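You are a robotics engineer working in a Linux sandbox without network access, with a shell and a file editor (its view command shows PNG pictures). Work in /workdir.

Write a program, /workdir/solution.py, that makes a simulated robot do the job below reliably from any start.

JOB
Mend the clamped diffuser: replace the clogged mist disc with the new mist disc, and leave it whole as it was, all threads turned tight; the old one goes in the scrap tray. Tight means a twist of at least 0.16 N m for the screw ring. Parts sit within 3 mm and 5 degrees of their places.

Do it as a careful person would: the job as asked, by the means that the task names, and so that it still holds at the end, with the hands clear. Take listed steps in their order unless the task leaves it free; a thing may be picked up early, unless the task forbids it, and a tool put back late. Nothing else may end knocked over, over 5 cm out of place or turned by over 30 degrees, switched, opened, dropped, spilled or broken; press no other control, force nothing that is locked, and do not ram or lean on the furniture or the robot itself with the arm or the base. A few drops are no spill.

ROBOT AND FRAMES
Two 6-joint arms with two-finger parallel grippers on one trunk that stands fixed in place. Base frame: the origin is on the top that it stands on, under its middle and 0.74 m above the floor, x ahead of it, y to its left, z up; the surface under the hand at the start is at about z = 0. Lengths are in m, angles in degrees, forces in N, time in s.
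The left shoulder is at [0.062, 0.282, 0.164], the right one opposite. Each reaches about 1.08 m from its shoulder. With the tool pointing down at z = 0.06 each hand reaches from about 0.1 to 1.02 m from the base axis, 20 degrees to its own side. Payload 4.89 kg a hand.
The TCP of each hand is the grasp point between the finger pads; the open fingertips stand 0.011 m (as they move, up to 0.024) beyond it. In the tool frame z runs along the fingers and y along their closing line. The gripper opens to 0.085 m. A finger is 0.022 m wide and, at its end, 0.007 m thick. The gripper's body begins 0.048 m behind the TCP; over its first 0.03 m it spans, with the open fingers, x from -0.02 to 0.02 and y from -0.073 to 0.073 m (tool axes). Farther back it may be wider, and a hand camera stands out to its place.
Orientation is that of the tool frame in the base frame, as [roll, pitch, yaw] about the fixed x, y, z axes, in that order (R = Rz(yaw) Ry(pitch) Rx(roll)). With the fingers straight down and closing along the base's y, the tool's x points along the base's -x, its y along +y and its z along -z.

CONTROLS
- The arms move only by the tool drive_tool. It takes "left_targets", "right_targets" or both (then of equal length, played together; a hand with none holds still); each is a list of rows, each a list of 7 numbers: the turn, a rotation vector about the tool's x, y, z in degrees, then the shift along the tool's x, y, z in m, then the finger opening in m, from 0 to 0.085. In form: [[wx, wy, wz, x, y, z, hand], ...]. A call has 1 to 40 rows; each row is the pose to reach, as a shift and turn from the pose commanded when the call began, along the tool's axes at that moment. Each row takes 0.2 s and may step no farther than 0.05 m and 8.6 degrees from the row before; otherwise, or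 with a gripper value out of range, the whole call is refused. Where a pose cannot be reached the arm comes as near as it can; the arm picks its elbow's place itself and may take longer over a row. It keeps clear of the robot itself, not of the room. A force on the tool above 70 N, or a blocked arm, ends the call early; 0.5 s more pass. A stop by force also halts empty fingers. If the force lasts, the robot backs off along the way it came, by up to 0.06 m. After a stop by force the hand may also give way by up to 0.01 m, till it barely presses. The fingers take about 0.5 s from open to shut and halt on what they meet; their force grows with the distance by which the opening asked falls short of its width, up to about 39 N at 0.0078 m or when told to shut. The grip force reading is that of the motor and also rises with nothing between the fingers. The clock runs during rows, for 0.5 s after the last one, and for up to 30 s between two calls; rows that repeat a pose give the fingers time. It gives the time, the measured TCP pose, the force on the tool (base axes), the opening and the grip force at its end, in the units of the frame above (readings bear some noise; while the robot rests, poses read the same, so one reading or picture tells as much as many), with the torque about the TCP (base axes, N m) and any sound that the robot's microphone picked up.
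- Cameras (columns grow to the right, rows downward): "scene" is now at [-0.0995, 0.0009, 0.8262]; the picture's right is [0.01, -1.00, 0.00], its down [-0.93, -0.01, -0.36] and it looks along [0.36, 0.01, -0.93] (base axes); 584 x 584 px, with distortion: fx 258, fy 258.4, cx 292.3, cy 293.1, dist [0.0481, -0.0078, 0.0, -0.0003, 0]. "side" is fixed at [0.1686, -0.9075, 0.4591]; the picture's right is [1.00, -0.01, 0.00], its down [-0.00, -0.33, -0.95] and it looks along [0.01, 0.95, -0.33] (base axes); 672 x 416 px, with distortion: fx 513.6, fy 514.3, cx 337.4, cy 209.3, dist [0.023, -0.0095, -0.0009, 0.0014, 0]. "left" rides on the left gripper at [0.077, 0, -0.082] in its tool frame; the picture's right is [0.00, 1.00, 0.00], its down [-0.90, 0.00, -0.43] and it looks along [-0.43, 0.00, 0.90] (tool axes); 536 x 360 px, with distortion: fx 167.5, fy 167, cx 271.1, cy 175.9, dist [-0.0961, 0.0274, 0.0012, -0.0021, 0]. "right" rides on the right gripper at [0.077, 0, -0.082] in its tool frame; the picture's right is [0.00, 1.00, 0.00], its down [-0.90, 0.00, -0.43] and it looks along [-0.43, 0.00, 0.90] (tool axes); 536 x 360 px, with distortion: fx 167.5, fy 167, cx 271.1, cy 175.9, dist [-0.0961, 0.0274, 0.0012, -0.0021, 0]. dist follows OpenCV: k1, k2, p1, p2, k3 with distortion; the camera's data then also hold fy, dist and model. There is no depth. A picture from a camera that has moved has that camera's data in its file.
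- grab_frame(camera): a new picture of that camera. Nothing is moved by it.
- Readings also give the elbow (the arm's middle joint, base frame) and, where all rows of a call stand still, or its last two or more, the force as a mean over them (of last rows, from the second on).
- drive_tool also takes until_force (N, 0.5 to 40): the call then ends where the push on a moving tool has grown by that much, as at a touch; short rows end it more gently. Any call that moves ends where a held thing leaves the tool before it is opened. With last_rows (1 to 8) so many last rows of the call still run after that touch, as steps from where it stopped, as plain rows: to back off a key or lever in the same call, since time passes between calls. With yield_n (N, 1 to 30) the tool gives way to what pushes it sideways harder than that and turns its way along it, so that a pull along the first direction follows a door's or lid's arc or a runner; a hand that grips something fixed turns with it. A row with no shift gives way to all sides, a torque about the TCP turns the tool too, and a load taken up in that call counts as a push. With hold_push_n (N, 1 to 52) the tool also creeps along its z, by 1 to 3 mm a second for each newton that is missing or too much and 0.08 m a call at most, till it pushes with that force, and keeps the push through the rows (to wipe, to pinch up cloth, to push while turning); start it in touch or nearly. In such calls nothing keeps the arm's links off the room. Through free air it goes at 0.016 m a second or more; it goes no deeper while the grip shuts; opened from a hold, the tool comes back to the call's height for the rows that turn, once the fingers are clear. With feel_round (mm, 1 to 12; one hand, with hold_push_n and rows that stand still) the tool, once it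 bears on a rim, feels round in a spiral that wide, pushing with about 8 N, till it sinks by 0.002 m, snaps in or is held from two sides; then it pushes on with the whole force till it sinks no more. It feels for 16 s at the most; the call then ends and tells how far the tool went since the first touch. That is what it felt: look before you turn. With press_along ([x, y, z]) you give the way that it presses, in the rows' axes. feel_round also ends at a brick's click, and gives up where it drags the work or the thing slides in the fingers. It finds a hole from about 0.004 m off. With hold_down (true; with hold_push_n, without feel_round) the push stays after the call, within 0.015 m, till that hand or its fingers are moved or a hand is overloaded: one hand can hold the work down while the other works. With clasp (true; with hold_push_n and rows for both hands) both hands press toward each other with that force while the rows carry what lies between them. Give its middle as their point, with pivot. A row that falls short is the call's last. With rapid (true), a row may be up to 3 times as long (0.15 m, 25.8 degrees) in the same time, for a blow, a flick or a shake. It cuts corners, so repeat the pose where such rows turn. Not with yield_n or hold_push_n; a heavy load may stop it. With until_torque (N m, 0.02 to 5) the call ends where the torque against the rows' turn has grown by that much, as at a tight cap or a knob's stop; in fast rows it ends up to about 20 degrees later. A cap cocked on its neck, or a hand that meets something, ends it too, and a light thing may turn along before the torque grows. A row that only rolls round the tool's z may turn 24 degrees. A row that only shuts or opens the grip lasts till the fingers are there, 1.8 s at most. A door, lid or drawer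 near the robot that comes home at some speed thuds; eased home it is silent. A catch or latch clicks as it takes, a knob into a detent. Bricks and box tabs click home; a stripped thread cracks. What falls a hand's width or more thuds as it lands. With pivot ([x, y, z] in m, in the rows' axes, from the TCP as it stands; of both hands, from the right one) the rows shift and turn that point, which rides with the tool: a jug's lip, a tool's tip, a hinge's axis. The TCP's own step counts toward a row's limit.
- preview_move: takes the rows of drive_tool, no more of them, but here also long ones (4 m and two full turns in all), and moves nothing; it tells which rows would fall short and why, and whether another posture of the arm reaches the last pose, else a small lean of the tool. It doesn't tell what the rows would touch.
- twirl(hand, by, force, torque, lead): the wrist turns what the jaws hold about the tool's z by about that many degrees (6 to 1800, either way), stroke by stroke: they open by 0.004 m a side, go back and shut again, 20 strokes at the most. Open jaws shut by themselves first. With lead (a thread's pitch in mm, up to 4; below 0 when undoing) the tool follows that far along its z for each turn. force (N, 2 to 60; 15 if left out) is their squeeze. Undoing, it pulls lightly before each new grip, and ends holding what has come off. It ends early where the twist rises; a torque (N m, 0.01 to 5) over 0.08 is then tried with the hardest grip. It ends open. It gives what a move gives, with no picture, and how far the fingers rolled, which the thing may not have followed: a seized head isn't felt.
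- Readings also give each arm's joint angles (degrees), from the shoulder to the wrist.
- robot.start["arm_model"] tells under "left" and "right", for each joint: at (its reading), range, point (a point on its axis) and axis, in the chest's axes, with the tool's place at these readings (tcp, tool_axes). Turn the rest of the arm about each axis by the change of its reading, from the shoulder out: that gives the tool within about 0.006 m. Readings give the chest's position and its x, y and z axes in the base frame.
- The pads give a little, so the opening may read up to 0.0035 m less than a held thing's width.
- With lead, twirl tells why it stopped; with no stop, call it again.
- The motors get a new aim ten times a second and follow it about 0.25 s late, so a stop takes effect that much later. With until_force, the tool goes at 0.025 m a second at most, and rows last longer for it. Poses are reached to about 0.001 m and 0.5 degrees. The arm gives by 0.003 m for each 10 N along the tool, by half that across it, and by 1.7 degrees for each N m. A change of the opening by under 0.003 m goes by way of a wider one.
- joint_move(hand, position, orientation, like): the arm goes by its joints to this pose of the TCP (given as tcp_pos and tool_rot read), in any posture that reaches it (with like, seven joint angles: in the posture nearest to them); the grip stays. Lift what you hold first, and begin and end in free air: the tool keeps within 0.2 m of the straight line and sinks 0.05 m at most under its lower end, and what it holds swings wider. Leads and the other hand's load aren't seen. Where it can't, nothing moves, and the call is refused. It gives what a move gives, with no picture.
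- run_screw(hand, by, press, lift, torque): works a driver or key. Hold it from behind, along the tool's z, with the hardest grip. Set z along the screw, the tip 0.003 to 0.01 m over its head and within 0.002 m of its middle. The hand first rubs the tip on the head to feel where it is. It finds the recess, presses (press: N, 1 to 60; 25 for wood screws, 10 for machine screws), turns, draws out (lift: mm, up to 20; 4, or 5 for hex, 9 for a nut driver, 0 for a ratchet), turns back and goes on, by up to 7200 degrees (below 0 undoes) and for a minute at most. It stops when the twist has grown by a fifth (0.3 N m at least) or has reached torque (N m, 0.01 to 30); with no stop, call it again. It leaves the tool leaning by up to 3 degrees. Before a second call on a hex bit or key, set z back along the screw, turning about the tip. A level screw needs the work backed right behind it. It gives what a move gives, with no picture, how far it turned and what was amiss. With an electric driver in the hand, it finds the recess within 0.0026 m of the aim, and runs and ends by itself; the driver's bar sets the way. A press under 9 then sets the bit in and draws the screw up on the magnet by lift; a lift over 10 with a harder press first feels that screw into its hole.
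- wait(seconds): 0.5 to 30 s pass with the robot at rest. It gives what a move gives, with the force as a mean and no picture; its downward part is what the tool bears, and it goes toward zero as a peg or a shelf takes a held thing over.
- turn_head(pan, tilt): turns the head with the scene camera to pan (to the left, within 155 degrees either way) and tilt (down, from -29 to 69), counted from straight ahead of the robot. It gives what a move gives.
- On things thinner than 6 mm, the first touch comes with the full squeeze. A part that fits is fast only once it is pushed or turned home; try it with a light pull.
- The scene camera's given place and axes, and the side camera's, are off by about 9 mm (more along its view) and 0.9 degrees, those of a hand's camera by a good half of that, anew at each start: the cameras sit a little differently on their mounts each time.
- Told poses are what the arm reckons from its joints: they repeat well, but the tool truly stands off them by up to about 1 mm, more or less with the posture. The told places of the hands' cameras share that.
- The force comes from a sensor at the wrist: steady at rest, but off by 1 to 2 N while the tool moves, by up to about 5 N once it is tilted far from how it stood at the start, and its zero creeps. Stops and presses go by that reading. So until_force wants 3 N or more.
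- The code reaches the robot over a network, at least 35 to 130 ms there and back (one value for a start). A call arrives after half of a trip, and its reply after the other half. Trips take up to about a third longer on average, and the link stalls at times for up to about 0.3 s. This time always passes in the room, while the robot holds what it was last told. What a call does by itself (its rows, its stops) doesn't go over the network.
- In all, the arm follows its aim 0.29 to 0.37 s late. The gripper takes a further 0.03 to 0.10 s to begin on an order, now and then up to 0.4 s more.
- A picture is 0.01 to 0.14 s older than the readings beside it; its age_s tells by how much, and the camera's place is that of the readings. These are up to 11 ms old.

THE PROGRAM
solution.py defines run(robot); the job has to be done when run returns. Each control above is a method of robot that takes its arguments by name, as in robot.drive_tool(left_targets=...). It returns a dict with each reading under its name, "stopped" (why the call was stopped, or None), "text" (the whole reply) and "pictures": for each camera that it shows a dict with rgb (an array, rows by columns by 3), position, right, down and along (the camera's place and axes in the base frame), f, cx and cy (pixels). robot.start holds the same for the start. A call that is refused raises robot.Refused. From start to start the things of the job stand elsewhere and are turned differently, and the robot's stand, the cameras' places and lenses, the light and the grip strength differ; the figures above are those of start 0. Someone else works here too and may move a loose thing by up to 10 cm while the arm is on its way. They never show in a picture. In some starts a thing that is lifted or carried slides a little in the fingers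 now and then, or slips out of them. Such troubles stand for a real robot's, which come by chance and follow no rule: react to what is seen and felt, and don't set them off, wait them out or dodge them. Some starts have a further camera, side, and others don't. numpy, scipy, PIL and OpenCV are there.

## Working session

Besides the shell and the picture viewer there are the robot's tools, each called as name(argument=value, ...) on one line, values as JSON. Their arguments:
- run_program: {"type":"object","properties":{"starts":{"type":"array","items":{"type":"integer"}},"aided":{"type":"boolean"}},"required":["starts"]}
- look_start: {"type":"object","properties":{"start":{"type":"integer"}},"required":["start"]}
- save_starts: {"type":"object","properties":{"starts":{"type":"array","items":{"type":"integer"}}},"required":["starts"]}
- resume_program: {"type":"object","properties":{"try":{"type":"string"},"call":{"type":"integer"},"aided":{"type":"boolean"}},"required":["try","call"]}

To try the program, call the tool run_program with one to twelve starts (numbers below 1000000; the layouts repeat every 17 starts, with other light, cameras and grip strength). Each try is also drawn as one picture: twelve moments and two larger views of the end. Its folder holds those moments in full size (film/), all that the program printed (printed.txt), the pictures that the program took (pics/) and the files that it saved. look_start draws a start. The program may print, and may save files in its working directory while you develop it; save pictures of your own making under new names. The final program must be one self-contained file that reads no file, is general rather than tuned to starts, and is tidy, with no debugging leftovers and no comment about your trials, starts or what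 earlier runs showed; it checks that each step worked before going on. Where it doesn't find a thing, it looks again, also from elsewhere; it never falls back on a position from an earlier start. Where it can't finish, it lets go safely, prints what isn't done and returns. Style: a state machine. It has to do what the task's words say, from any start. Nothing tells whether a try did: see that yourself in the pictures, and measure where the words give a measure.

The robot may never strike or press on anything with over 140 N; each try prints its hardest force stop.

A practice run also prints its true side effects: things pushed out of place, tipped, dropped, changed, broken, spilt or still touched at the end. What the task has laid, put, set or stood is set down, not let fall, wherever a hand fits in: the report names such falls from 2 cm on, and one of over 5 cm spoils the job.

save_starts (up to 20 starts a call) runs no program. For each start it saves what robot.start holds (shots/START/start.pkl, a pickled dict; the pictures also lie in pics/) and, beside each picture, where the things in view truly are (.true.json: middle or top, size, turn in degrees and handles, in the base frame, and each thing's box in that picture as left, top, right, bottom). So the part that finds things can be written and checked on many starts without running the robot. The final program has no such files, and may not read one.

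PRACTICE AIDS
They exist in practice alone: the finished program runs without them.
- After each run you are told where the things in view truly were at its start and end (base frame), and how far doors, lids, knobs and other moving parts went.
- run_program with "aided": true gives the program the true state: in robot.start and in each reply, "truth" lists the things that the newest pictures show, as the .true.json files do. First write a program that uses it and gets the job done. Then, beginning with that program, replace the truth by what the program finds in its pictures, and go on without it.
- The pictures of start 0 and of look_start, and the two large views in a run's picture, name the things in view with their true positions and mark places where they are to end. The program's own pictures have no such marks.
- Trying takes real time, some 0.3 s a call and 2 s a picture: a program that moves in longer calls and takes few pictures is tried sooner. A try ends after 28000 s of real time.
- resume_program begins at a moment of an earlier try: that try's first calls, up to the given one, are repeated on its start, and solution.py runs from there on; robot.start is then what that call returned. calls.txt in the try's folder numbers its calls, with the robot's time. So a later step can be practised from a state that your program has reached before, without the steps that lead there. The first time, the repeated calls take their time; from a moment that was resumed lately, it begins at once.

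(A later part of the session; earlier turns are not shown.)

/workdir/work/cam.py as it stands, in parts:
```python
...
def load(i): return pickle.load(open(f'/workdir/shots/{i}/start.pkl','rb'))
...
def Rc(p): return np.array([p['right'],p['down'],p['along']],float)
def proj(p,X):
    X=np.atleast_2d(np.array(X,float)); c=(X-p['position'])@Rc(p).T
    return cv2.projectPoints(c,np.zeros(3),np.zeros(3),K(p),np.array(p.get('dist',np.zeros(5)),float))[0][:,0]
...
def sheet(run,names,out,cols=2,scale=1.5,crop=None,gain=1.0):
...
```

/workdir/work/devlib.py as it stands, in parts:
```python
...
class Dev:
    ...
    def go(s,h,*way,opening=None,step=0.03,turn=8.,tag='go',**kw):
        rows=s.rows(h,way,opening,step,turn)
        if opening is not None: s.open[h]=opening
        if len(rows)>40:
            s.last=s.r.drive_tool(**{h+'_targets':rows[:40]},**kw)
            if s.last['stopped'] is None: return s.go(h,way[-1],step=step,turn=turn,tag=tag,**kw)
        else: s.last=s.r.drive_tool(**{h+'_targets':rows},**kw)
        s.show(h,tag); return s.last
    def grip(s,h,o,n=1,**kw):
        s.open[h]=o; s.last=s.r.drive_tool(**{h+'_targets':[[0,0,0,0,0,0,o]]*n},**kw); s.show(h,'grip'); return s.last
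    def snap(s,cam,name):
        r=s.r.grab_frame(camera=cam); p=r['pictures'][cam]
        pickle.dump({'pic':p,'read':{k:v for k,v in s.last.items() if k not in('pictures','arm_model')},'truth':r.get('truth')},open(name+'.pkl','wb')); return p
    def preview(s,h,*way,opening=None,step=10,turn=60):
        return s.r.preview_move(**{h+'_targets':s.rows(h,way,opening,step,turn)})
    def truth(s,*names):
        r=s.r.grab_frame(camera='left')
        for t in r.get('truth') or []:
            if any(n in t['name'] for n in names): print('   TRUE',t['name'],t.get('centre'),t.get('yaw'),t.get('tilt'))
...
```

View /workdir/work/v.png

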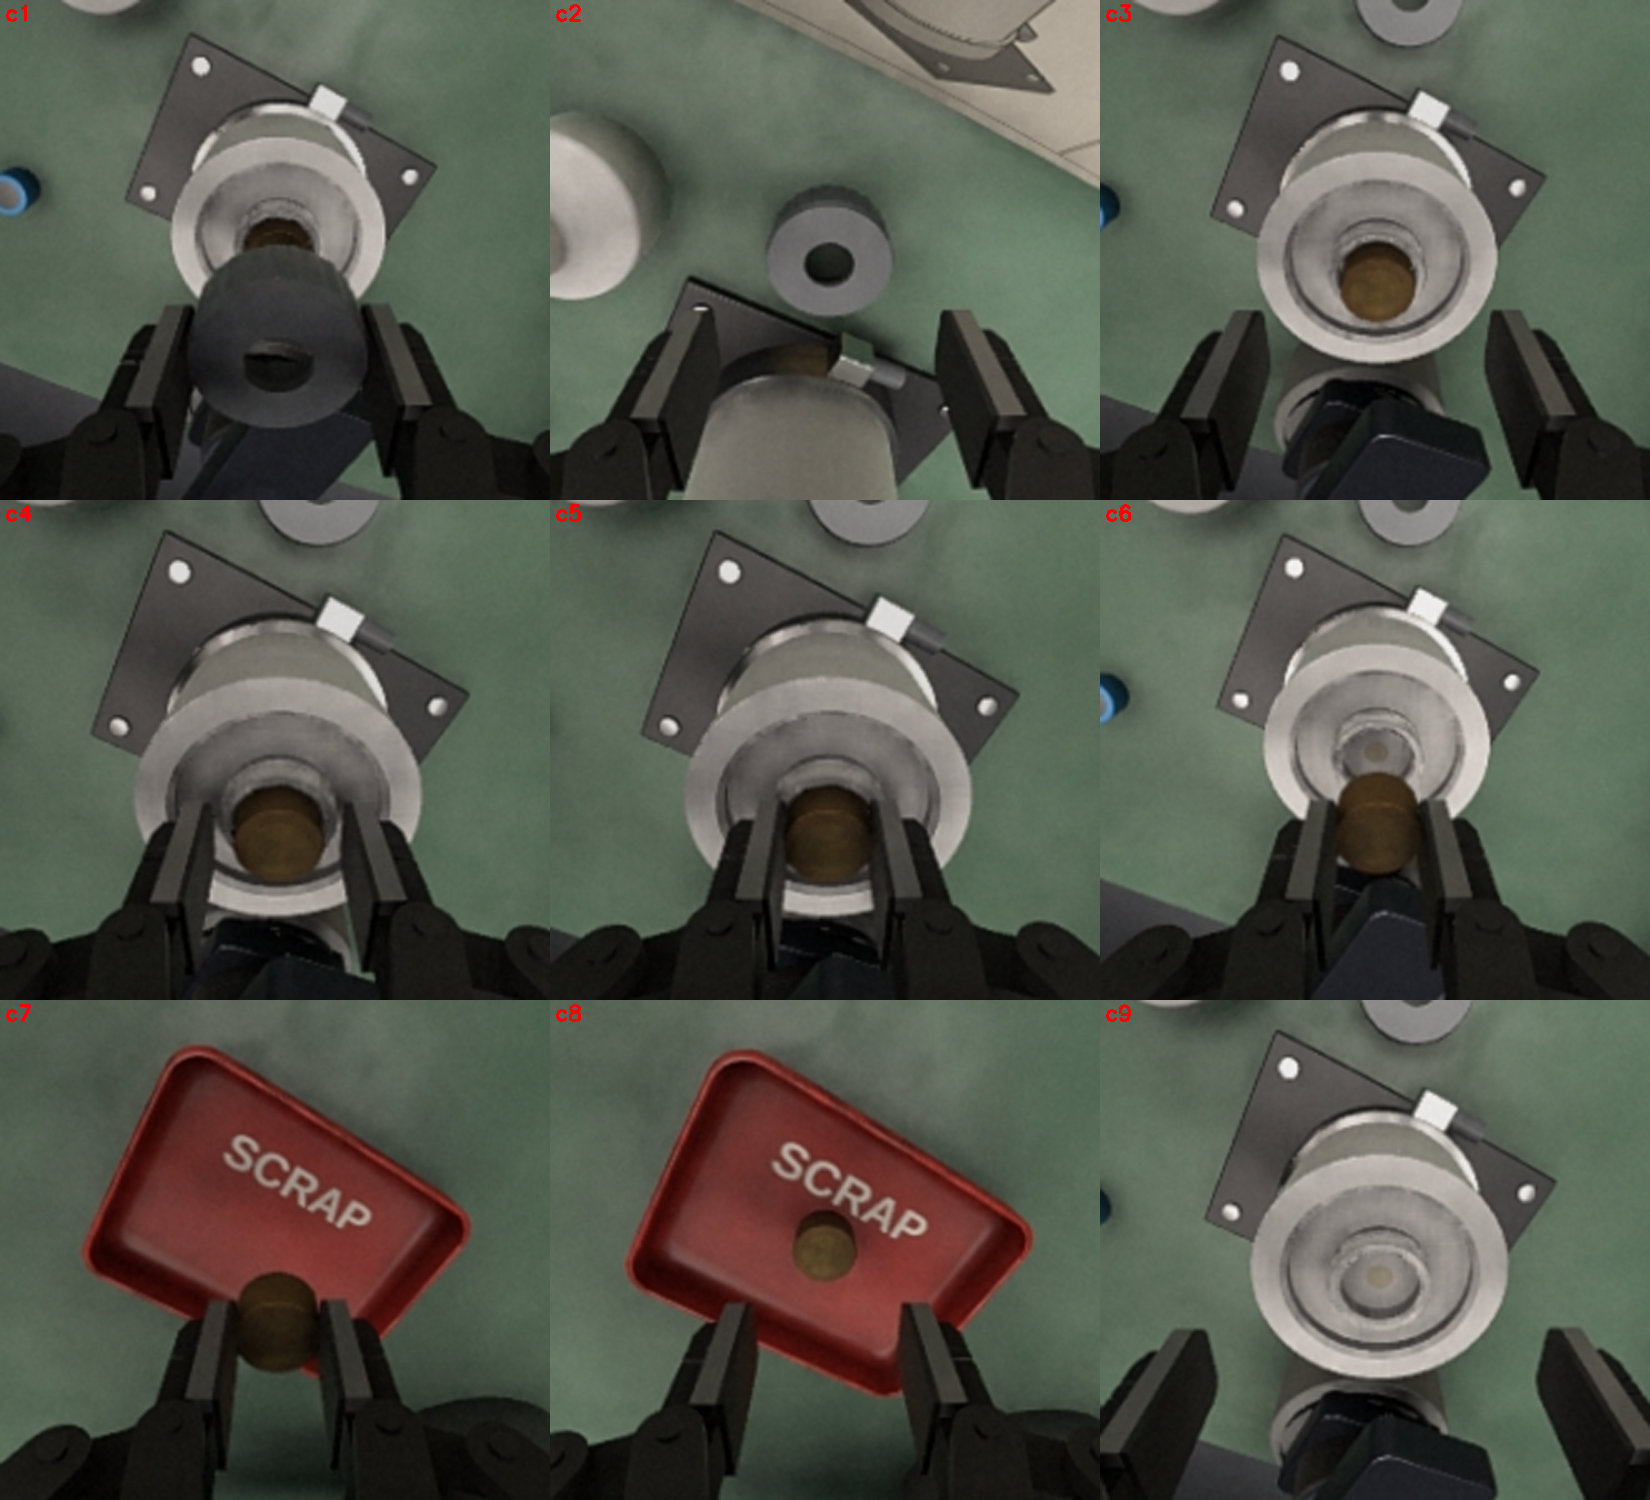

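```bash
cd /workdir; tail -3 runs/004_start0/calls.txt; cat work/devlib.py - > solution.py <<'E'
def run(robot):
    d=Dev(robot); L='left'; R='right'; X,Y=0.12,0.05; W=-153
    d.go(L,(X,Y,0.35,W),(0.35,0.2,0.36,-80)); d.go(L,(0.5,0.45,0.4,0),(0.45,0.7,0.4,40))
    V=27
    d.go(R,(0.3,0.0,0.36,V),(0.2,0.1,0.3,V)); d.go(R,(0.049,0.184,0.2,90),(0.049,0.184,0.07,90),opening=0.05); d.snap(R,'d0')
    d.go(R,(0.049,0.184,0.033,90),step=0.01,until_force=6); d.snap(R,'d1')
    d.grip(R,0.017); d.snap(R,'d2')
    d.go(R,(0.049,0.184,0.15,90),(X,Y,0.15,V)); d.go(R,(X,Y,0.128,V)); d.snap(R,'d3'); d.truth('disc')
    d.go(R,(X,Y,0.105,V),step=0.002,until_force=4); d.snap(R,'d4')
    d.grip(R,0.036); d.go(R,(X,Y,0.15,V)); d.snap(R,'d5')
    d.go(R,(X,Y,0.33,V),(0.3,-0.1,0.36,V),(0.5,-0.4,0.4,0))
    d.go(L,(0.5,0.45,0.4,0),(0.35,0.2,0.36,-80),(0.21,0.08,0.33,W),opening=0.07); d.go(L,(0.211,0.08,0.07,W)); d.truth('disc')
    d.go(L,(0.211,0.08,0.028,W),step=0.01,until_force=6); d.grip(L,0.038)
    d.go(L,(0.211,0.08,0.15,W),(X,Y,0.15,W)); d.go(L,(X,Y,0.135,W)); d.snap(L,'d6')
    d.go(L,(X,Y,0.10,W),step=0.002,until_force=4); d.truth('ring'); d.snap(L,'d7')
E
```

```text
60 155.8 s drive_tool
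61 155.9 s grab_frame
62 156.0 s preview_move
```

resume_program(try="004_start0", call=61, aided=true)

```text
start 0: the program ran to its end; ended at 209 s after 30 calls; force stops 0; side effects: mist ring is still touched; picture: runs/005_start0/film.png
truly, at the start (base frame, m): mist disc middle [0.049, 0.184, 0.009], turned -109.0 degrees; diffuser chimney middle [0.12, 0.05, 0.108], turned -90.0 degrees; scrap tray top [0.17, -0.23, 0.004], turned -94.0 degrees; kitchen roll middle [0.51, 0.36, 0.115], turned -50.0 degrees; leaflet middle [0.377, -0.037, 0.133], turned -88.0 degrees
truly, at the end (base frame, m): mist disc middle [0.12, 0.05, 0.107], turned -173.0 degrees; screw ring middle [0.121, 0.049, 0.108], turned 88.0 degrees; diffuser chimney middle [0.189, 0.17, 0.032], turned -90.0 degrees; scrap tray top [0.17, -0.23, 0.004], turned -94.0 degrees; leaflet middle [0.377, -0.037, 0.133], turned -88.0 degrees; scrap tray middle [0.17, -0.23, 0.013], turned -94.0 degrees
, 0.0] open 0.0235 gf 22.8 j [66.2, 3.7, 0.0, 119.6, 123.2, 89.9, 39.5] stop stopped in row 2 (right hand): the force on the tool changed by as much as was asked; the commanded pose now lies on the row's line, as far along as the tool got pics []
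grip right t 182.9 pos [0.121, 0.0492, 0.1313] rot [179.9, 0.0, -153.3] F [0.6, -0.1, -0.8] M [0.02, 0.08, -0.03] open 0.0364 gf 0.1 j [66.1, 3.5, 0.0, 119.7, 123.3, 89.9, 39.4] stop None pics []
go right t 183.8 pos [0.1197, 0.0501, 0.1495] rot [179.9, 0.0, -152.8] F [0.1, -0.3, -0.4] M [0.03, 0.01, -0.01] open 0.0364 gf 0.1 j [66.3, 2.1, 0.0, 118.1, 120.2, 89.9, 39.1] stop None pics []
go right t 190.2 pos [0.5007, -0.3977, 0.4026] rot [-179.7, 0.0, -179.7] F [0.0, -0.3, -0.4] M [0.02, 0.02, -0.04] open 0.0364 gf 0.0 j [-14.6, -9.1, 0.0, 90.1, 81.2, 90.3, -14.9] stop None pics []
go left t 196.8 pos [0.2097, 0.0802, 0.3295] rot [-180.0, -0.3, 26.9] F [0.0, -0.6, -0.7] M [0.1, 0.01, 0.0] open 0.07 gf 0.1 j [45.3, -20.0, 0.0, 108.8, 88.9, 90.3, -107.8] stop None pics []
go left t 199.3 pos [0.21, 0.0793, 0.0703] rot [-179.8, 0.2, 27.0] F [0.1, -0.6, -0.2] M [0.09, -0.01, 0.01] open 0.07 gf 0.0 j [45.1, -4.2, 0.0, 138.8, 134.3, 89.9, -108.0] stop None pics []
   TRUE mist disc [0.12, 0.05, 0.107] -173.0 0
   TRUE clogged mist disc [0.12, 0.05, 0.089] -90.0 0
go left t 201.8 pos [0.2106, 0.0802, 0.0281] rot [179.8, 0.1, 27.0] F [-0.2, -0.2, -0.2] M [0.03, -0.03, 0.01] open 0.07 gf 0.1 j [44.9, 2.4, 0.0, 142.0, 144.5, 89.8, -108.2] stop None pics []
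grip left t 202.9 pos [0.2106, 0.0802, 0.0282] rot [179.8, 0.1, 27.0] F [0.0, -0.2, -0.1] M [0.02, -0.02, 0.01] open 0.0459 gf 30.7 j [44.8, 2.4, 0.0, 142.0, 144.6, 89.8, -108.2] stop None pics []
go left t 205.4 pos [0.1202, 0.0502, 0.1498] rot [179.8, 0.1, 27.0] F [-0.2, 0.1, -0.9] M [-0.01, -0.03, 0.0] open 0.0456 gf 30.4 j [59.7, -13.0, 0.0, 131.4, 118.6, 89.9, -93.3] stop None pics []
go left t 206.3 pos [0.1204, 0.0492, 0.1345] rot [-179.7, -0.1, 27.0] F [-0.6, 0.0, -0.8] M [-0.01, -0.1, 0.0] open 0.0456 gf 30.0 j [59.9, -11.2, 0.0, 132.5, 121.0, 90.1, -93.1] stop None pics []
go left t 208.6 pos [0.1206, 0.049, 0.1252] rot [179.8, 0.1, 27.0] F [0.4, 0.0, 1.0] M [0.0, 0.02, -0.01] open 0.0456 gf 30.5 j [59.7, -10.5, 0.0, 133.8, 123.4, 89.9, -93.3] stop stopped in row 8 (left hand): the force on the tool changed by as much as was asked; the commanded pose now lies on the row's line, as far along as the tool got pics []
   TRUE screw ring [0.121, 0.049, 0.108] 88.0 0
```

```bash
cd /workdir; head -14 runs/005_start0/printed.txt | cut -c1-200; sed -n 28,64p runs/005_start0/calls.txt | tr '\n' ';'; echo; sed -n 28,64p runs/004_start0/calls.txt | tr '\n' ';'; ls runs/005_start0 runs/005_start0/film; cd work; python3 -c "
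from cam import *
sheet('005_start0',['d0','d2','d3','d4','d5','d6'],'v.png',cols=3,scale=2,crop=(160,80,380,280))"
```

```text
go left t 160.8 pos [0.35, 0.2009, 0.3605] rot [-179.9, 0.1, 99.9] F [-0.3, -0.6, 0.0] M [0.07, -0.06, 0.0] open 0.0847 gf 0.0 j [15.3, -21.0, 0.0, 104.9, 83.9, 89.8, -64.8] stop None pics []
go left t 165.5 pos [0.4484, 0.7003, 0.3994] rot [-179.8, -0.1, -139.9] F [-0.2, -0.1, -1.5] M [0.01, -0.03, 0.0] open 0.0847 gf 0.1 j [-52.2, -3.8, 0.0, 86.0, 82.1, 89.8, -12.1] stop None pics []
go right t 168.8 pos [0.1999, 0.1, 0.3003] rot [-179.7, 0.1, -152.9] F [1.1, -0.4, -0.4] M [0.07, 0.15, 0.01] open 0.0853 gf 0.1 j [60.7, 4.4, 0.0, 92.2, 96.6, 90.3, 33.6] stop None pics []
go right t 172.2 pos [0.0474, 0.1845, 0.0706] rot [-180.0, 0.1, -90.1] F [0.3, -0.5, 0.3] M [0.05, 0.07, -0.01] open 0.05 gf 0.0 j [78.4, 24.7, 0.0, 102.7, 127.4, 90.0, -11.6] stop None pics []
go right t 174.5 pos [0.0497, 0.1844, 0.0333] rot [-180.0, 0.1, -90.1] F [0.2, 0.0, -0.5] M [-0.02, 0.04, 0.0] open 0.05 gf 0.0 j [78.2, 28.0, 0.0, 104.4, 132.5, 90.0, -11.8] stop None pics []
grip right t 176.3 pos [0.0497, 0.1844, 0.0334] rot [-180.0, 0.1, -90.1] F [-0.1, -0.1, -0.2] M [-0.01, 0.0, -0.01] open 0.0235 gf 22.9 j [78.2, 28.0, 0.0, 104.4, 132.5, 89.9, -11.8] stop None pics []
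go right t 179.5 pos [0.1204, 0.0502, 0.1489] rot [-180.0, -0.4, -152.8] F [0.4, -0.3, 0.1] M [0.03, 0.04, -0.01] open 0.0235 gf 22.4 j [66.1, 2.3, 0.0, 117.9, 119.9, 89.8, 38.9] stop None pics []
go right t 180.4 pos [0.1201, 0.0495, 0.1311] rot [179.8, 0.4, -153.3] F [0.3, -1.1, 7.4] M [0.0, 0.09, -0.02] open 0.0235 gf 23.2 j [66.3, 3.4, 0.0, 120.0, 123.8, 90.1, 39.5] stop None pics []
   TRUE mist disc [0.12, 0.05, 0.107] -173.0 0
   TRUE clogged mist disc [0.12, 0.05, 0.089] -90.0 0
go right t 181.7 pos [0.1207, 0.0505, 0.1313] rot [-180.0, 0.0, -153.3] F [0.1, -0.6, 2.6] M [0.08, 0.01, 0.0] open 0.0235 gf 22.8 j [66.2, 3.7, 0.0, 119.6, 123.2, 89.9, 39.5] stop stopped in row 2 (r
grip right t 182.9 pos [0.121, 0.0492, 0.1313] rot [179.9, 0.0, -153.3] F [0.6, -0.1, -0.8] M [0.02, 0.08, -0.03] open 0.0364 gf 0.1 j [66.1, 3.5, 0.0, 119.7, 123.3, 89.9, 39.4] stop None pics []
go right t 183.8 pos [0.1197, 0.0501, 0.1495] rot [179.9, 0.0, -152.8] F [0.1, -0.3, -0.4] M [0.03, 0.01, -0.01] open 0.0364 gf 0.1 j [66.3, 2.1, 0.0, 118.1, 120.2, 89.9, 39.1] stop None pics []
go right t 190.2 pos [0.5007, -0.3977, 0.4026] rot [-179.7, 0.0, -179.7] F [0.0, -0.3, -0.4] M [0.02, 0.02, -0.04] open 0.0364 gf 0.0 j [-14.6, -9.1, 0.0, 90.1, 81.2, 90.3, -14.9] stop None pics []
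28 89.0 s twirl;29 89.1 s grab_frame;30 121.6 s twirl;31 121.7 s grab_frame;32 121.8 s grab_frame;33 123.5 s drive_tool;34 123.6 s grab_frame;35 129.0 s drive_tool;36 129.1 s grab_frame;37 131.4 s drive_tool;38 132.6 s drive_tool;39 133.7 s drive_tool;40 134.8 s drive_tool;41 134.9 s grab_frame;42 135.0 s grab_frame;43 136.9 s drive_tool;44 137.0 s grab_frame;45 138.8 s drive_tool;46 138.9 s grab_frame;47 140.0 s drive_tool;48 140.1 s grab_frame;49 141.8 s drive_tool;50 142.7 s drive_tool;51 142.8 s grab_frame;52 145.7 s drive_tool;53 145.8 s grab_frame;54 146.9 s drive_tool;55 150.3 s drive_tool;56 151.4 s drive_tool;57 152.5 s drive_tool;58 152.6 s grab_frame;59 152.7 s grab_frame;60 156.4 s drive_tool;61 156.5 s grab_frame;62 160.8 s drive_tool;63 165.5 s drive_tool;64 168.8 s drive_tool;
28 89.0 s twirl;29 89.1 s grab_frame;30 121.6 s twirl;31 121.7 s grab_frame;32 121.8 s grab_frame;33 123.5 s drive_tool;34 123.6 s grab_frame;35 129.0 s drive_tool;36 129.1 s grab_frame;37 131.4 s drive_tool;38 133.6 s drive_tool;39 134.7 s drive_tool;40 135.8 s drive_tool;41 135.9 s grab_frame;42 136.0 s grab_frame;43 137.9 s drive_tool;44 138.0 s grab_frame;45 139.8 s drive_tool;46 139.9 s grab_frame;47 141.0 s drive_tool;48 141.1 s grab_frame;49 142.8 s drive_tool;50 143.7 s drive_tool;51 143.8 s grab_frame;52 146.8 s drive_tool;53 146.8 s grab_frame;54 148.0 s drive_tool;55 149.6 s drive_tool;56 150.7 s drive_tool;57 151.8 s drive_tool;58 151.9 s grab_frame;59 152.0 s grab_frame;60 155.8 s drive_tool;61 155.9 s grab_frame;62 156.0 s preview_move;runs/005_start0:
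calls.txt
d0.pkl
d1.pkl
d2.pkl
d3.pkl
d4.pkl
d5.pkl
d6.pkl
d7.pkl
film
film.png
pics
printed.txt
solution.py

runs/005_start0/film:
00_122s.png
01_129s.png
02_137s.png
03_146s.png
04_156s.png
05_166s.png
06_166s.png
07_174s.png
08_184s.png
09_197s.png
10_209s.png
11_209s.png
```

View /workdir/work/v.png

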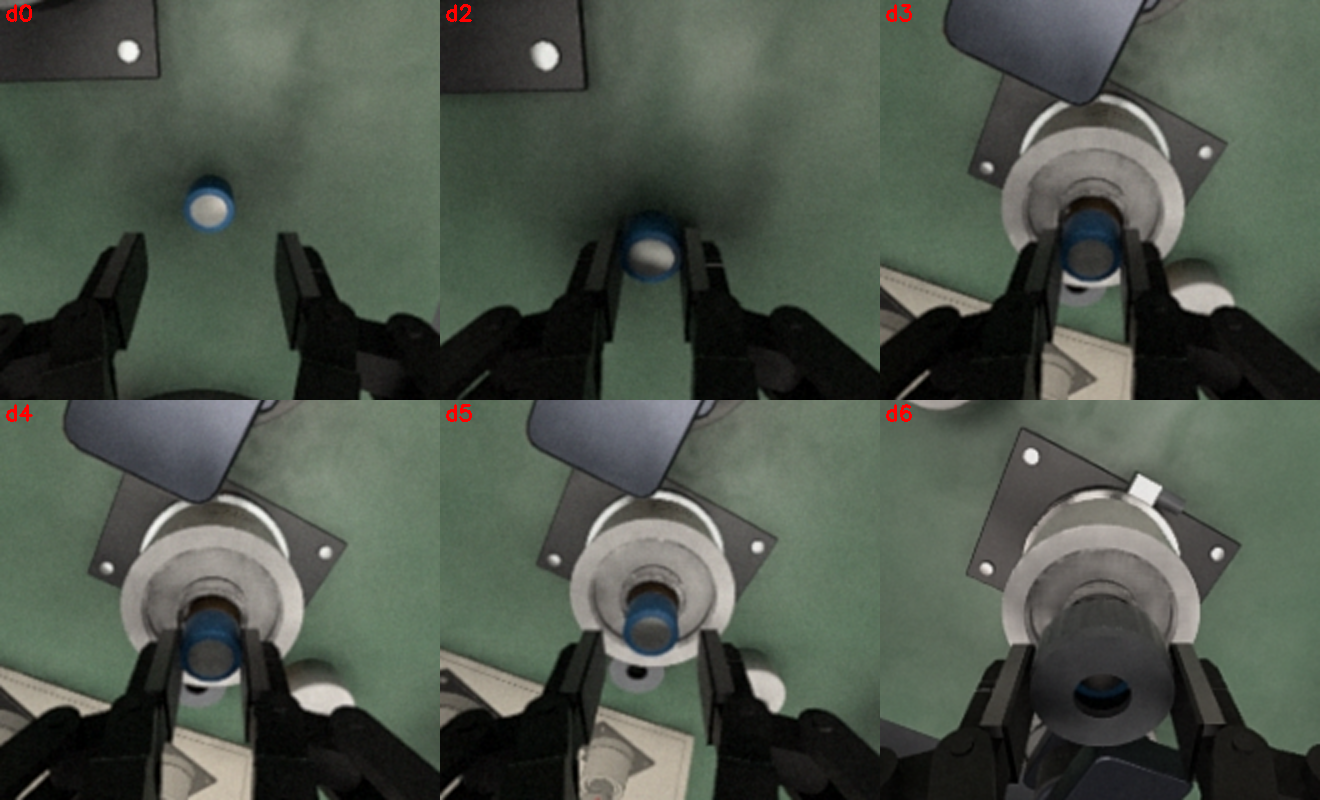

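```bash
cd /workdir/work; cat > fit0.py <<'E'
from cam import *
from scipy.spatial.transform import Rotation as Rot
from scipy.optimize import least_squares
from scipy.ndimage import map_coordinates
def L(run,n): return pickle.load(open(f'/workdir/runs/{run}/{n}.pkl','rb'))
def corr(p,x):
    R=Rc(p); U,_,V=np.linalg.svd(R); R=U@V; q=dict(p); q['position']=np.array(p['position'])+x[:3]@R
    R2=Rot.from_rotvec(x[3:6]).as_matrix()@R; q['right'],q['down'],q['along']=R2; return q
if __name__=='__main__':
    for run,n in (('002_start0','a1'),('002_start0','a2'),('002_start0','a3'),('003_start0','b0'),('004_start0','c9')):
        d=L(run,n); p=d['pic']; r=d['read']
        R=Rot.from_euler('xyz',r['left_tool_rot'],degrees=True).as_matrix()
        print(n,(np.array(p['position'])-r['left_tcp_pos'])@R,(Rc(p)@R).round(4).tolist())
    ims=[]
    for run,n in (('003_start0','b0'),('003_start0','b6'),('004_start0','c3'),('004_start0','c9')):
        p=L(run,n)['pic']; im=p['rgb'][80:250,190:350,::-1]
        ims.append(cv2.resize(im,None,fx=5,fy=5,interpolation=cv2.INTER_CUBIC))
    cv2.imwrite('v.png',np.vstack([np.hstack(ims[:2]),np.hstack(ims[2:])]))
E
python3 fit0.py
```

```text
a1 [ 0.07668051  0.00026982 -0.08116882] [[-0.0008, 1.0, -0.0005], [-0.9021, -0.001, -0.4317], [-0.4316, 0.0001, 0.9021]]
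a2 [ 7.66120571e-02 -5.55149162e-06 -8.10338366e-02] [[-0.0003, 1.0, 0.0022], [-0.9023, 0.0006, -0.4311], [-0.431, -0.0022, 0.9023]]
a3 [ 7.69833284e-02 -9.76908850e-05 -8.10002939e-02] [[-0.0003, 1.0, 0.0019], [-0.9028, 0.0005, -0.43], [-0.4301, -0.002, 0.9028]]
b0 [ 0.07702753  0.00012949 -0.08104007] [[-0.0005, 1.0, -0.0015], [-0.9034, -0.0012, -0.4288], [-0.4288, 0.0011, 0.9034]]
c9 [ 7.72587413e-02  8.37054916e-05 -8.11968588e-02] [[-0.0002, 1.0, -0.0023], [-0.9028, -0.0012, -0.43], [-0.4301, 0.0021, 0.9029]]
```

View /workdir/work/v.png

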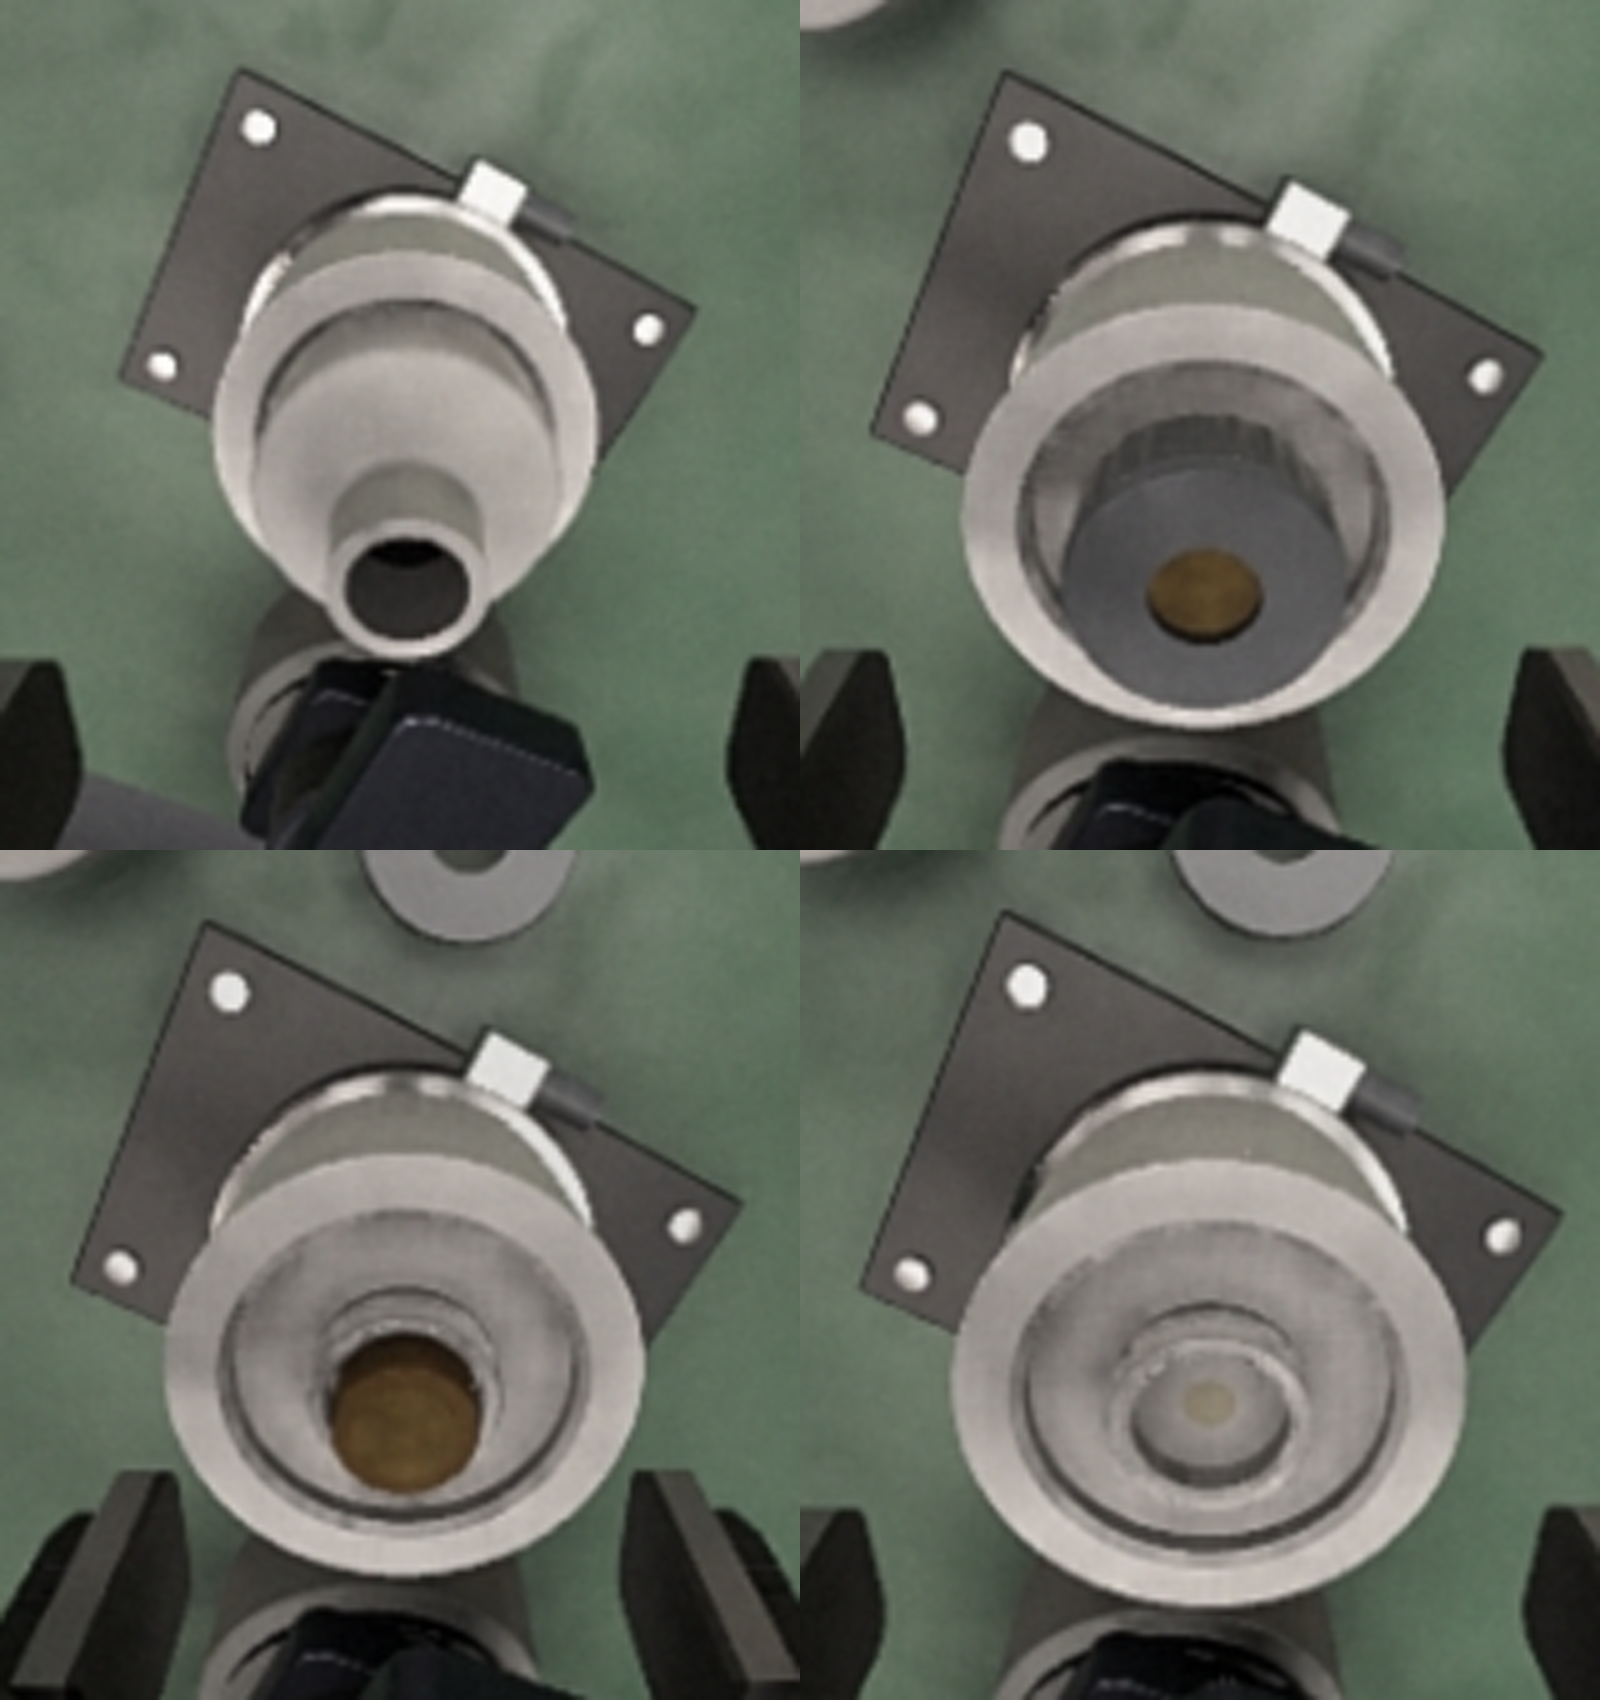

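```bash
cd /workdir/work; cat > fit1.py <<'E'
from fit0 import *
def circ(p,c,r,arc,n=48):
    a0=np.arctan2(p['position'][1]-c[1],p['position'][0]-c[0])
    a=a0+np.radians(np.linspace(arc[0],arc[1],n))
    P=lambda a,r:np.c_[c[0]+r*np.cos(a),c[1]+r*np.sin(a),c[2]+0*a]
    uv=proj(p,P(a,r)); t=proj(p,P(a+0.01,r))-uv; nn=np.c_[t[:,1],-t[:,0]]; nn/=np.linalg.norm(nn,axis=1)[:,None]
    o=proj(p,P(a,r*1.05))-uv; nn*=np.sign((nn*o).sum(1))[:,None]
    return uv,nn
def edges(g,uv,nn,pol,w):
    s=np.arange(-w-1,w+1.01,0.25); pts=uv[:,None]+nn[:,None]*s[None,:,None]
    v=map_coordinates(g,[pts[...,1],pts[...,0]],order=3)
    d=(v[:,8:]-v[:,:-8])*pol; k=d.argmax(1); k=np.clip(k,1,d.shape[1]-2); i=np.arange(len(k))
    a,b,c=d[i,k-1],d[i,k],d[i,k+1]; off=np.clip(0.5*(a-c)/(a-2*b+c-1e-9),-1,1)
    return uv+nn*(s[4:-4][k]+off*0.25)[:,None],b
dims={'rim':[0.042,0.08],'rec':[0.032,0.08],'bore':[0.009,0.14],'ring':[0.023,0.101],'hole':[0.009,0.101],'disc':[0.012,0.098],'seat':[0.0125,0.088]}
ch=[('rim',(-100,100),-1),('bore',(0,360),1),('rec',(-50,50),1)]
views=[('002_start0','a1',ch),('002_start0','a2',ch),('002_start0','a3',ch),('003_start0','b0',ch),('002_start0','a0',[('bore',(0,360),1)]),
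('003_start0','b6',[('rim',(0,360),-1),('ring',(100,260),1),('rec',(-60,60),1),('hole',(120,240),1)]),('004_start0','c3',[('rim',(0,360),-1),('disc',(100,260),1),('rec',(-60,60),1)]),('004_start0','c9',[('rim',(0,360),-1),('rec',(-60,60),1),('seat',(120,240),1)])]
names=list(dims); x=np.r_[np.zeros(6),0.12,0.05,np.array([dims[n] for n in names]).ravel()]; x0=x.copy()
P=[(L(r,n)['pic'],f) for r,n,f in views]
G=[p['rgb'].astype(float).mean(2) for p,f in P]
def get(x,p,f):
    i=8+2*names.index(f[0]); return circ(corr(p,x),[x[6],x[7],x[i+1]],x[i],f[1])
for w in (6,4,3,2,2,1.5,1.5):
    E=[[edges(g,*get(x,p,f),f[2],w) for f in fs] for (p,fs),g in zip(P,G)]
    def res(x):
        o=[]
        for (p,fs),es in zip(P,E):
            for f,(e,b) in zip(fs,es):
                uv,nn=get(x,p,f); o.append(((e-uv)*nn).sum(1)*np.clip(b/30,0,1))
        pr=np.r_[[0.005]*3,[0.01]*3,0.002,0.002,[0.002]*(len(x)-8)]; pr[8+2*2+1]=pr[8+3*2+1]=pr[8+4*2+1]=pr[8+5*2+1]=1e-4
        return np.r_[np.concatenate(o),(x-x0)/pr]
    r=least_squares(res,x,loss='soft_l1',f_scale=0.3,x_scale=1e-3); x=r.x
    print(w,(x[:8]*1000).round(2),np.median(abs(r.fun)))
print({n:(x[8+2*i:10+2*i]*1000).round(2).tolist() for i,n in enumerate(names)})
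for (p,fs),es in zip(P,E):
    print([(f[0],np.median(abs(((e-get(x,p,f)[0])*get(x,p,f)[1]).sum(1))).round(2),np.median(b).round()) for f,(e,b) in zip(fs,es)])
E
python3 fit1.py | sed 's/np.float64//g'
```

```text
6 [-7.9000e-01 -2.0000e-02  1.1160e+01  1.5000e-01 -9.7700e+00 -4.8000e-01
  1.2039e+02  4.9700e+01] 0.09830700130182068
4 [-7.2000e-01 -5.0000e-02  1.1020e+01  3.8000e-01 -9.4700e+00 -6.2000e-01
  1.2038e+02  4.9700e+01] 0.10140901811680603
3 [-7.1000e-01 -6.0000e-02  1.0990e+01  4.2000e-01 -9.4100e+00 -6.3000e-01
  1.2038e+02  4.9700e+01] 0.10037514210583726
2 [-7.1000e-01 -0.0000e+00  1.1080e+01  6.0000e-02 -9.4100e+00 -5.7000e-01
  1.2039e+02  4.9700e+01] 0.09946040498549445
2 [-7.1000e-01  0.0000e+00  1.1090e+01  4.0000e-02 -9.3900e+00 -5.8000e-01
  1.2039e+02  4.9700e+01] 0.09937080437659143
1.5 [-7.0000e-01  4.0000e-02  1.1160e+01 -2.1000e-01 -9.3500e+00 -5.4000e-01
  1.2039e+02  4.9700e+01] 0.09814130680217127
1.5 [-7.0000e-01  4.0000e-02  1.1160e+01 -2.1000e-01 -9.3500e+00 -5.4000e-01
  1.2039e+02  4.9700e+01] 0.09795474952037904
{'rim': [42.01, 82.89], 'rec': [32.71, 82.42], 'bore': [9.73, 140.02], 'ring': [22.25, 100.99], 'hole': [9.09, 101.0], 'disc': [11.37, 97.99], 'seat': [12.76, 86.28]}
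[('rim', (0.08), (93.0)), ('bore', (0.11), (114.0)), ('rec', (0.08), (92.0))]
[('rim', (0.1), (104.0)), ('bore', (0.06), (120.0)), ('rec', (0.08), (79.0))]
[('rim', (0.12), (94.0)), ('bore', (0.07), (132.0)), ('rec', (0.12), (85.0))]
[('rim', (0.11), (70.0)), ('bore', (0.07), (130.0)), ('rec', (0.08), (80.0))]
[('bore', (0.14), (173.0))]
[('rim', (0.1), (95.0)), ('ring', (0.11), (104.0)), ('rec', (0.07), (65.0)), ('hole', (0.06), (69.0))]
[('rim', (0.09), (92.0)), ('disc', (0.14), (78.0)), ('rec', (0.18), (36.0))]
[('rim', (0.11), (85.0)), ('rec', (0.17), (38.0)), ('seat', (0.1), (75.0))]
```

```bash
cd /workdir/work; cat work/devlib.py 2>/dev/null; cat devlib.py - > ../solution.py <<'E'
def run(robot):
    d=Dev(robot); L='left'
    d.go('right',(0.45,-0.45,0.4,0))
    d.go(L,(0.4,0.3,0.38,0))
    for dist in (0.235,0.245,0.255,0.265):
        for wr in (0,45,90):
            az=-40; phi=az+np.degrees(np.arcsin(0.134/dist)); x,y=0.06+dist*np.cos(np.radians(az)),0.42+dist*np.sin(np.radians(az))
            r=d.preview(L,(x,y,0.38,phi+wr),(x,y,0.2,phi+wr),(x,y,0.1,phi+wr),(x,y,0.025,phi+wr)); print(dist,wr,r['text'][:130])
    for X,Y in ((0.07,0.1),(0.07,0.15),(0.02,0.1),(0.0,0.13)):
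        az=np.degrees(np.arctan2(Y-0.42,X-0.06)); phi=az+np.degrees(np.arcsin(0.134/np.hypot(X-0.06,Y-0.42)))
        for sg in (1,-1):
            r=d.preview(L,(X,Y,0.3,phi),*[(X,Y,0.105,phi+sg*k*15) for k in range(12)],turn=90); print(X,Y,sg,r['text'][:200])
    r=d.preview(L,(0.1,0.1,0.3,-60),(0.05,0.05,0.3,-60),(0.0,0.03,0.3,-60),(-0.05,0.0,0.3,-60),turn=90); print(r['text'][:400])
    r=d.preview(L,(0.06,0.0,0.3,-60),(0.06,0.0,0.15,-60),(0.06,0.0,0.13,-60),(0.06,0.0,0.11,-60),(0.06,0.0,0.09,-60),turn=90,opening=0.0); print(r['text'][:400])
E
```

```text
(no output)
```

run_program(starts=[3], aided=true)

```text
start 3: the program ran to its end; ended at 8 s after 24 calls; force stops 0; side effects: none; picture: runs/006_start3/film.png
truly, at the start (base frame, m): mist disc middle [0.063, 0.298, 0.009], turned -77.0 degrees; screw ring middle [0.07, 0.1, 0.09], turned -90.0 degrees; diffuser chimney middle [0.07, 0.1, 0.108], turned -90.0 degrees; clogged mist disc middle [0.07, 0.1, 0.089], turned -90.0 degrees; scrap tray top [0.12, -0.18, 0.004], turned -94.0 degrees; kitchen roll middle [0.46, 0.41, 0.115], turned -50.0 degrees; leaflet middle [0.339, 0.022, 0.133], turned -105.0 degrees
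truly, at the end (base frame, m): mist disc middle [0.063, 0.298, 0.009], turned -77.0 degrees; screw ring middle [0.07, 0.1, 0.09], turned -90.0 degrees; diffuser chimney middle [0.07, 0.1, 0.108], turned -90.0 degrees; clogged mist disc middle [0.07, 0.1, 0.089], turned -90.0 degrees; scrap tray top [0.12, -0.18, 0.004], turned -94.0 degrees; kitchen roll middle [0.46, 0.41, 0.115], turned -50.0 degrees; leaflet middle [0.339, 0.022, 0.133], turned -105.0 degrees
 pics []
0.235 0 left hand would fall short: row 4 (row 4: the arm would meet the robot's body; short by 0.02 m and 0.0 degrees; no clear posture r
0.235 45 left hand would fall short: row 4 (row 4: the arm would meet the robot's body; short by 0.02 m and 0.0 degrees; no clear posture r
0.235 90 left hand would fall short: row 5 (row 5: the arm would meet the robot's body; short by 0.02 m and 0.0 degrees; no clear posture r
0.245 0 left hand would fall short: row 4 (row 4: the arm would meet the robot's body; short by 0.01 m and 0.0 degrees; no clear posture r
0.245 45 left hand would fall short: row 4 (row 4: the arm would meet the robot's body; short by 0.01 m and 0.0 degrees; no clear posture r
0.245 90 left hand would fall short: row 5 (row 5: the arm would meet the robot's body; short by 0.01 m and 0.0 degrees; no clear posture r
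0.255 0 every row is in reach
0.255 45 every row is in reach
0.255 90 every row is in reach
0.265 0 every row is in reach
0.265 45 every row is in reach
0.265 90 every row is in reach
0.07 0.1 1 every row is in reach
0.07 0.1 -1 left hand would fall short: row 10, 11, 12, 13 (row 10: joint 6 at its end (1 is at the shoulder); short by 0.001 m and 64.0 degrees; another posture of the arm reaches the last pose)
0.07 0.15 1 every row is in reach
0.07 0.15 -1 left hand would fall short: row 11, 12, 13 (row 11: joint 6 at its end (1 is at the shoulder); short by 0.001 m and 49.0 degrees; another posture of the arm reaches the last pose)
0.02 0.1 1 left hand would fall short: row 11, 12, 13 (row 11: the arm would meet the robot's body; short by 0.0 m and 14.0 degrees; another posture of the arm reaches the last pose)
0.02 0.1 -1 left hand would fall short: row 10, 11, 12, 13 (row 10: the arm would meet the robot's body; short by 0.0 m and 118.0 degrees; another posture of the arm reaches the last pose)
0.0 0.13 1 every row is in reach
0.0 0.13 -1 left hand would fall short: row 10, 11, 12, 13 (row 10: joint 6 at its end (1 is at the shoulder); short by 0.001 m and 64.0 degrees; another posture of the arm reaches the last pose)
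left hand would fall short: row 3, 4 (row 3: the arm would meet the robot's body; short by 0.029 m and 0.0 degrees; no clear posture reaches the last pose from here)
left hand would fall short: row 4, 5 (row 4: the arm would meet the robot's body; short by 0.005 m and 0.0 degrees; no clear posture reaches the last pose from here; it does with the tool turned by [-15.0, 26.0, 0.0] degrees about the base axes)
```

```bash
cd /workdir; tail -n +3 runs/006_start3/printed.txt
```

```text
0.235 0 left hand would fall short: row 4 (row 4: the arm would meet the robot's body; short by 0.02 m and 0.0 degrees; no clear posture r
0.235 45 left hand would fall short: row 4 (row 4: the arm would meet the robot's body; short by 0.02 m and 0.0 degrees; no clear posture r
0.235 90 left hand would fall short: row 5 (row 5: the arm would meet the robot's body; short by 0.02 m and 0.0 degrees; no clear posture r
0.245 0 left hand would fall short: row 4 (row 4: the arm would meet the robot's body; short by 0.01 m and 0.0 degrees; no clear posture r
0.245 45 left hand would fall short: row 4 (row 4: the arm would meet the robot's body; short by 0.01 m and 0.0 degrees; no clear posture r
0.245 90 left hand would fall short: row 5 (row 5: the arm would meet the robot's body; short by 0.01 m and 0.0 degrees; no clear posture r
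0.255 0 every row is in reach
0.255 45 every row is in reach
0.255 90 every row is in reach
0.265 0 every row is in reach
0.265 45 every row is in reach
0.265 90 every row is in reach
0.07 0.1 1 every row is in reach
0.07 0.1 -1 left hand would fall short: row 10, 11, 12, 13 (row 10: joint 6 at its end (1 is at the shoulder); short by 0.001 m and 64.0 degrees; another posture of the arm reaches the last pose)
0.07 0.15 1 every row is in reach
0.07 0.15 -1 left hand would fall short: row 11, 12, 13 (row 11: joint 6 at its end (1 is at the shoulder); short by 0.001 m and 49.0 degrees; another posture of the arm reaches the last pose)
0.02 0.1 1 left hand would fall short: row 11, 12, 13 (row 11: the arm would meet the robot's body; short by 0.0 m and 14.0 degrees; another posture of the arm reaches the last pose)
0.02 0.1 -1 left hand would fall short: row 10, 11, 12, 13 (row 10: the arm would meet the robot's body; short by 0.0 m and 118.0 degrees; another posture of the arm reaches the last pose)
0.0 0.13 1 every row is in reach
0.0 0.13 -1 left hand would fall short: row 10, 11, 12, 13 (row 10: joint 6 at its end (1 is at the shoulder); short by 0.001 m and 64.0 degrees; another posture of the arm reaches the last pose)
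left hand would fall short: row 3, 4 (row 3: the arm would meet the robot's body; short by 0.029 m and 0.0 degrees; no clear posture reaches the last pose from here)
left hand would fall short: row 4, 5 (row 4: the arm would meet the robot's body; short by 0.005 m and 0.0 degrees; no clear posture reaches the last pose from here; it does with the tool turned by [-15.0, 26.0, 0.0] degrees about the base axes)
```

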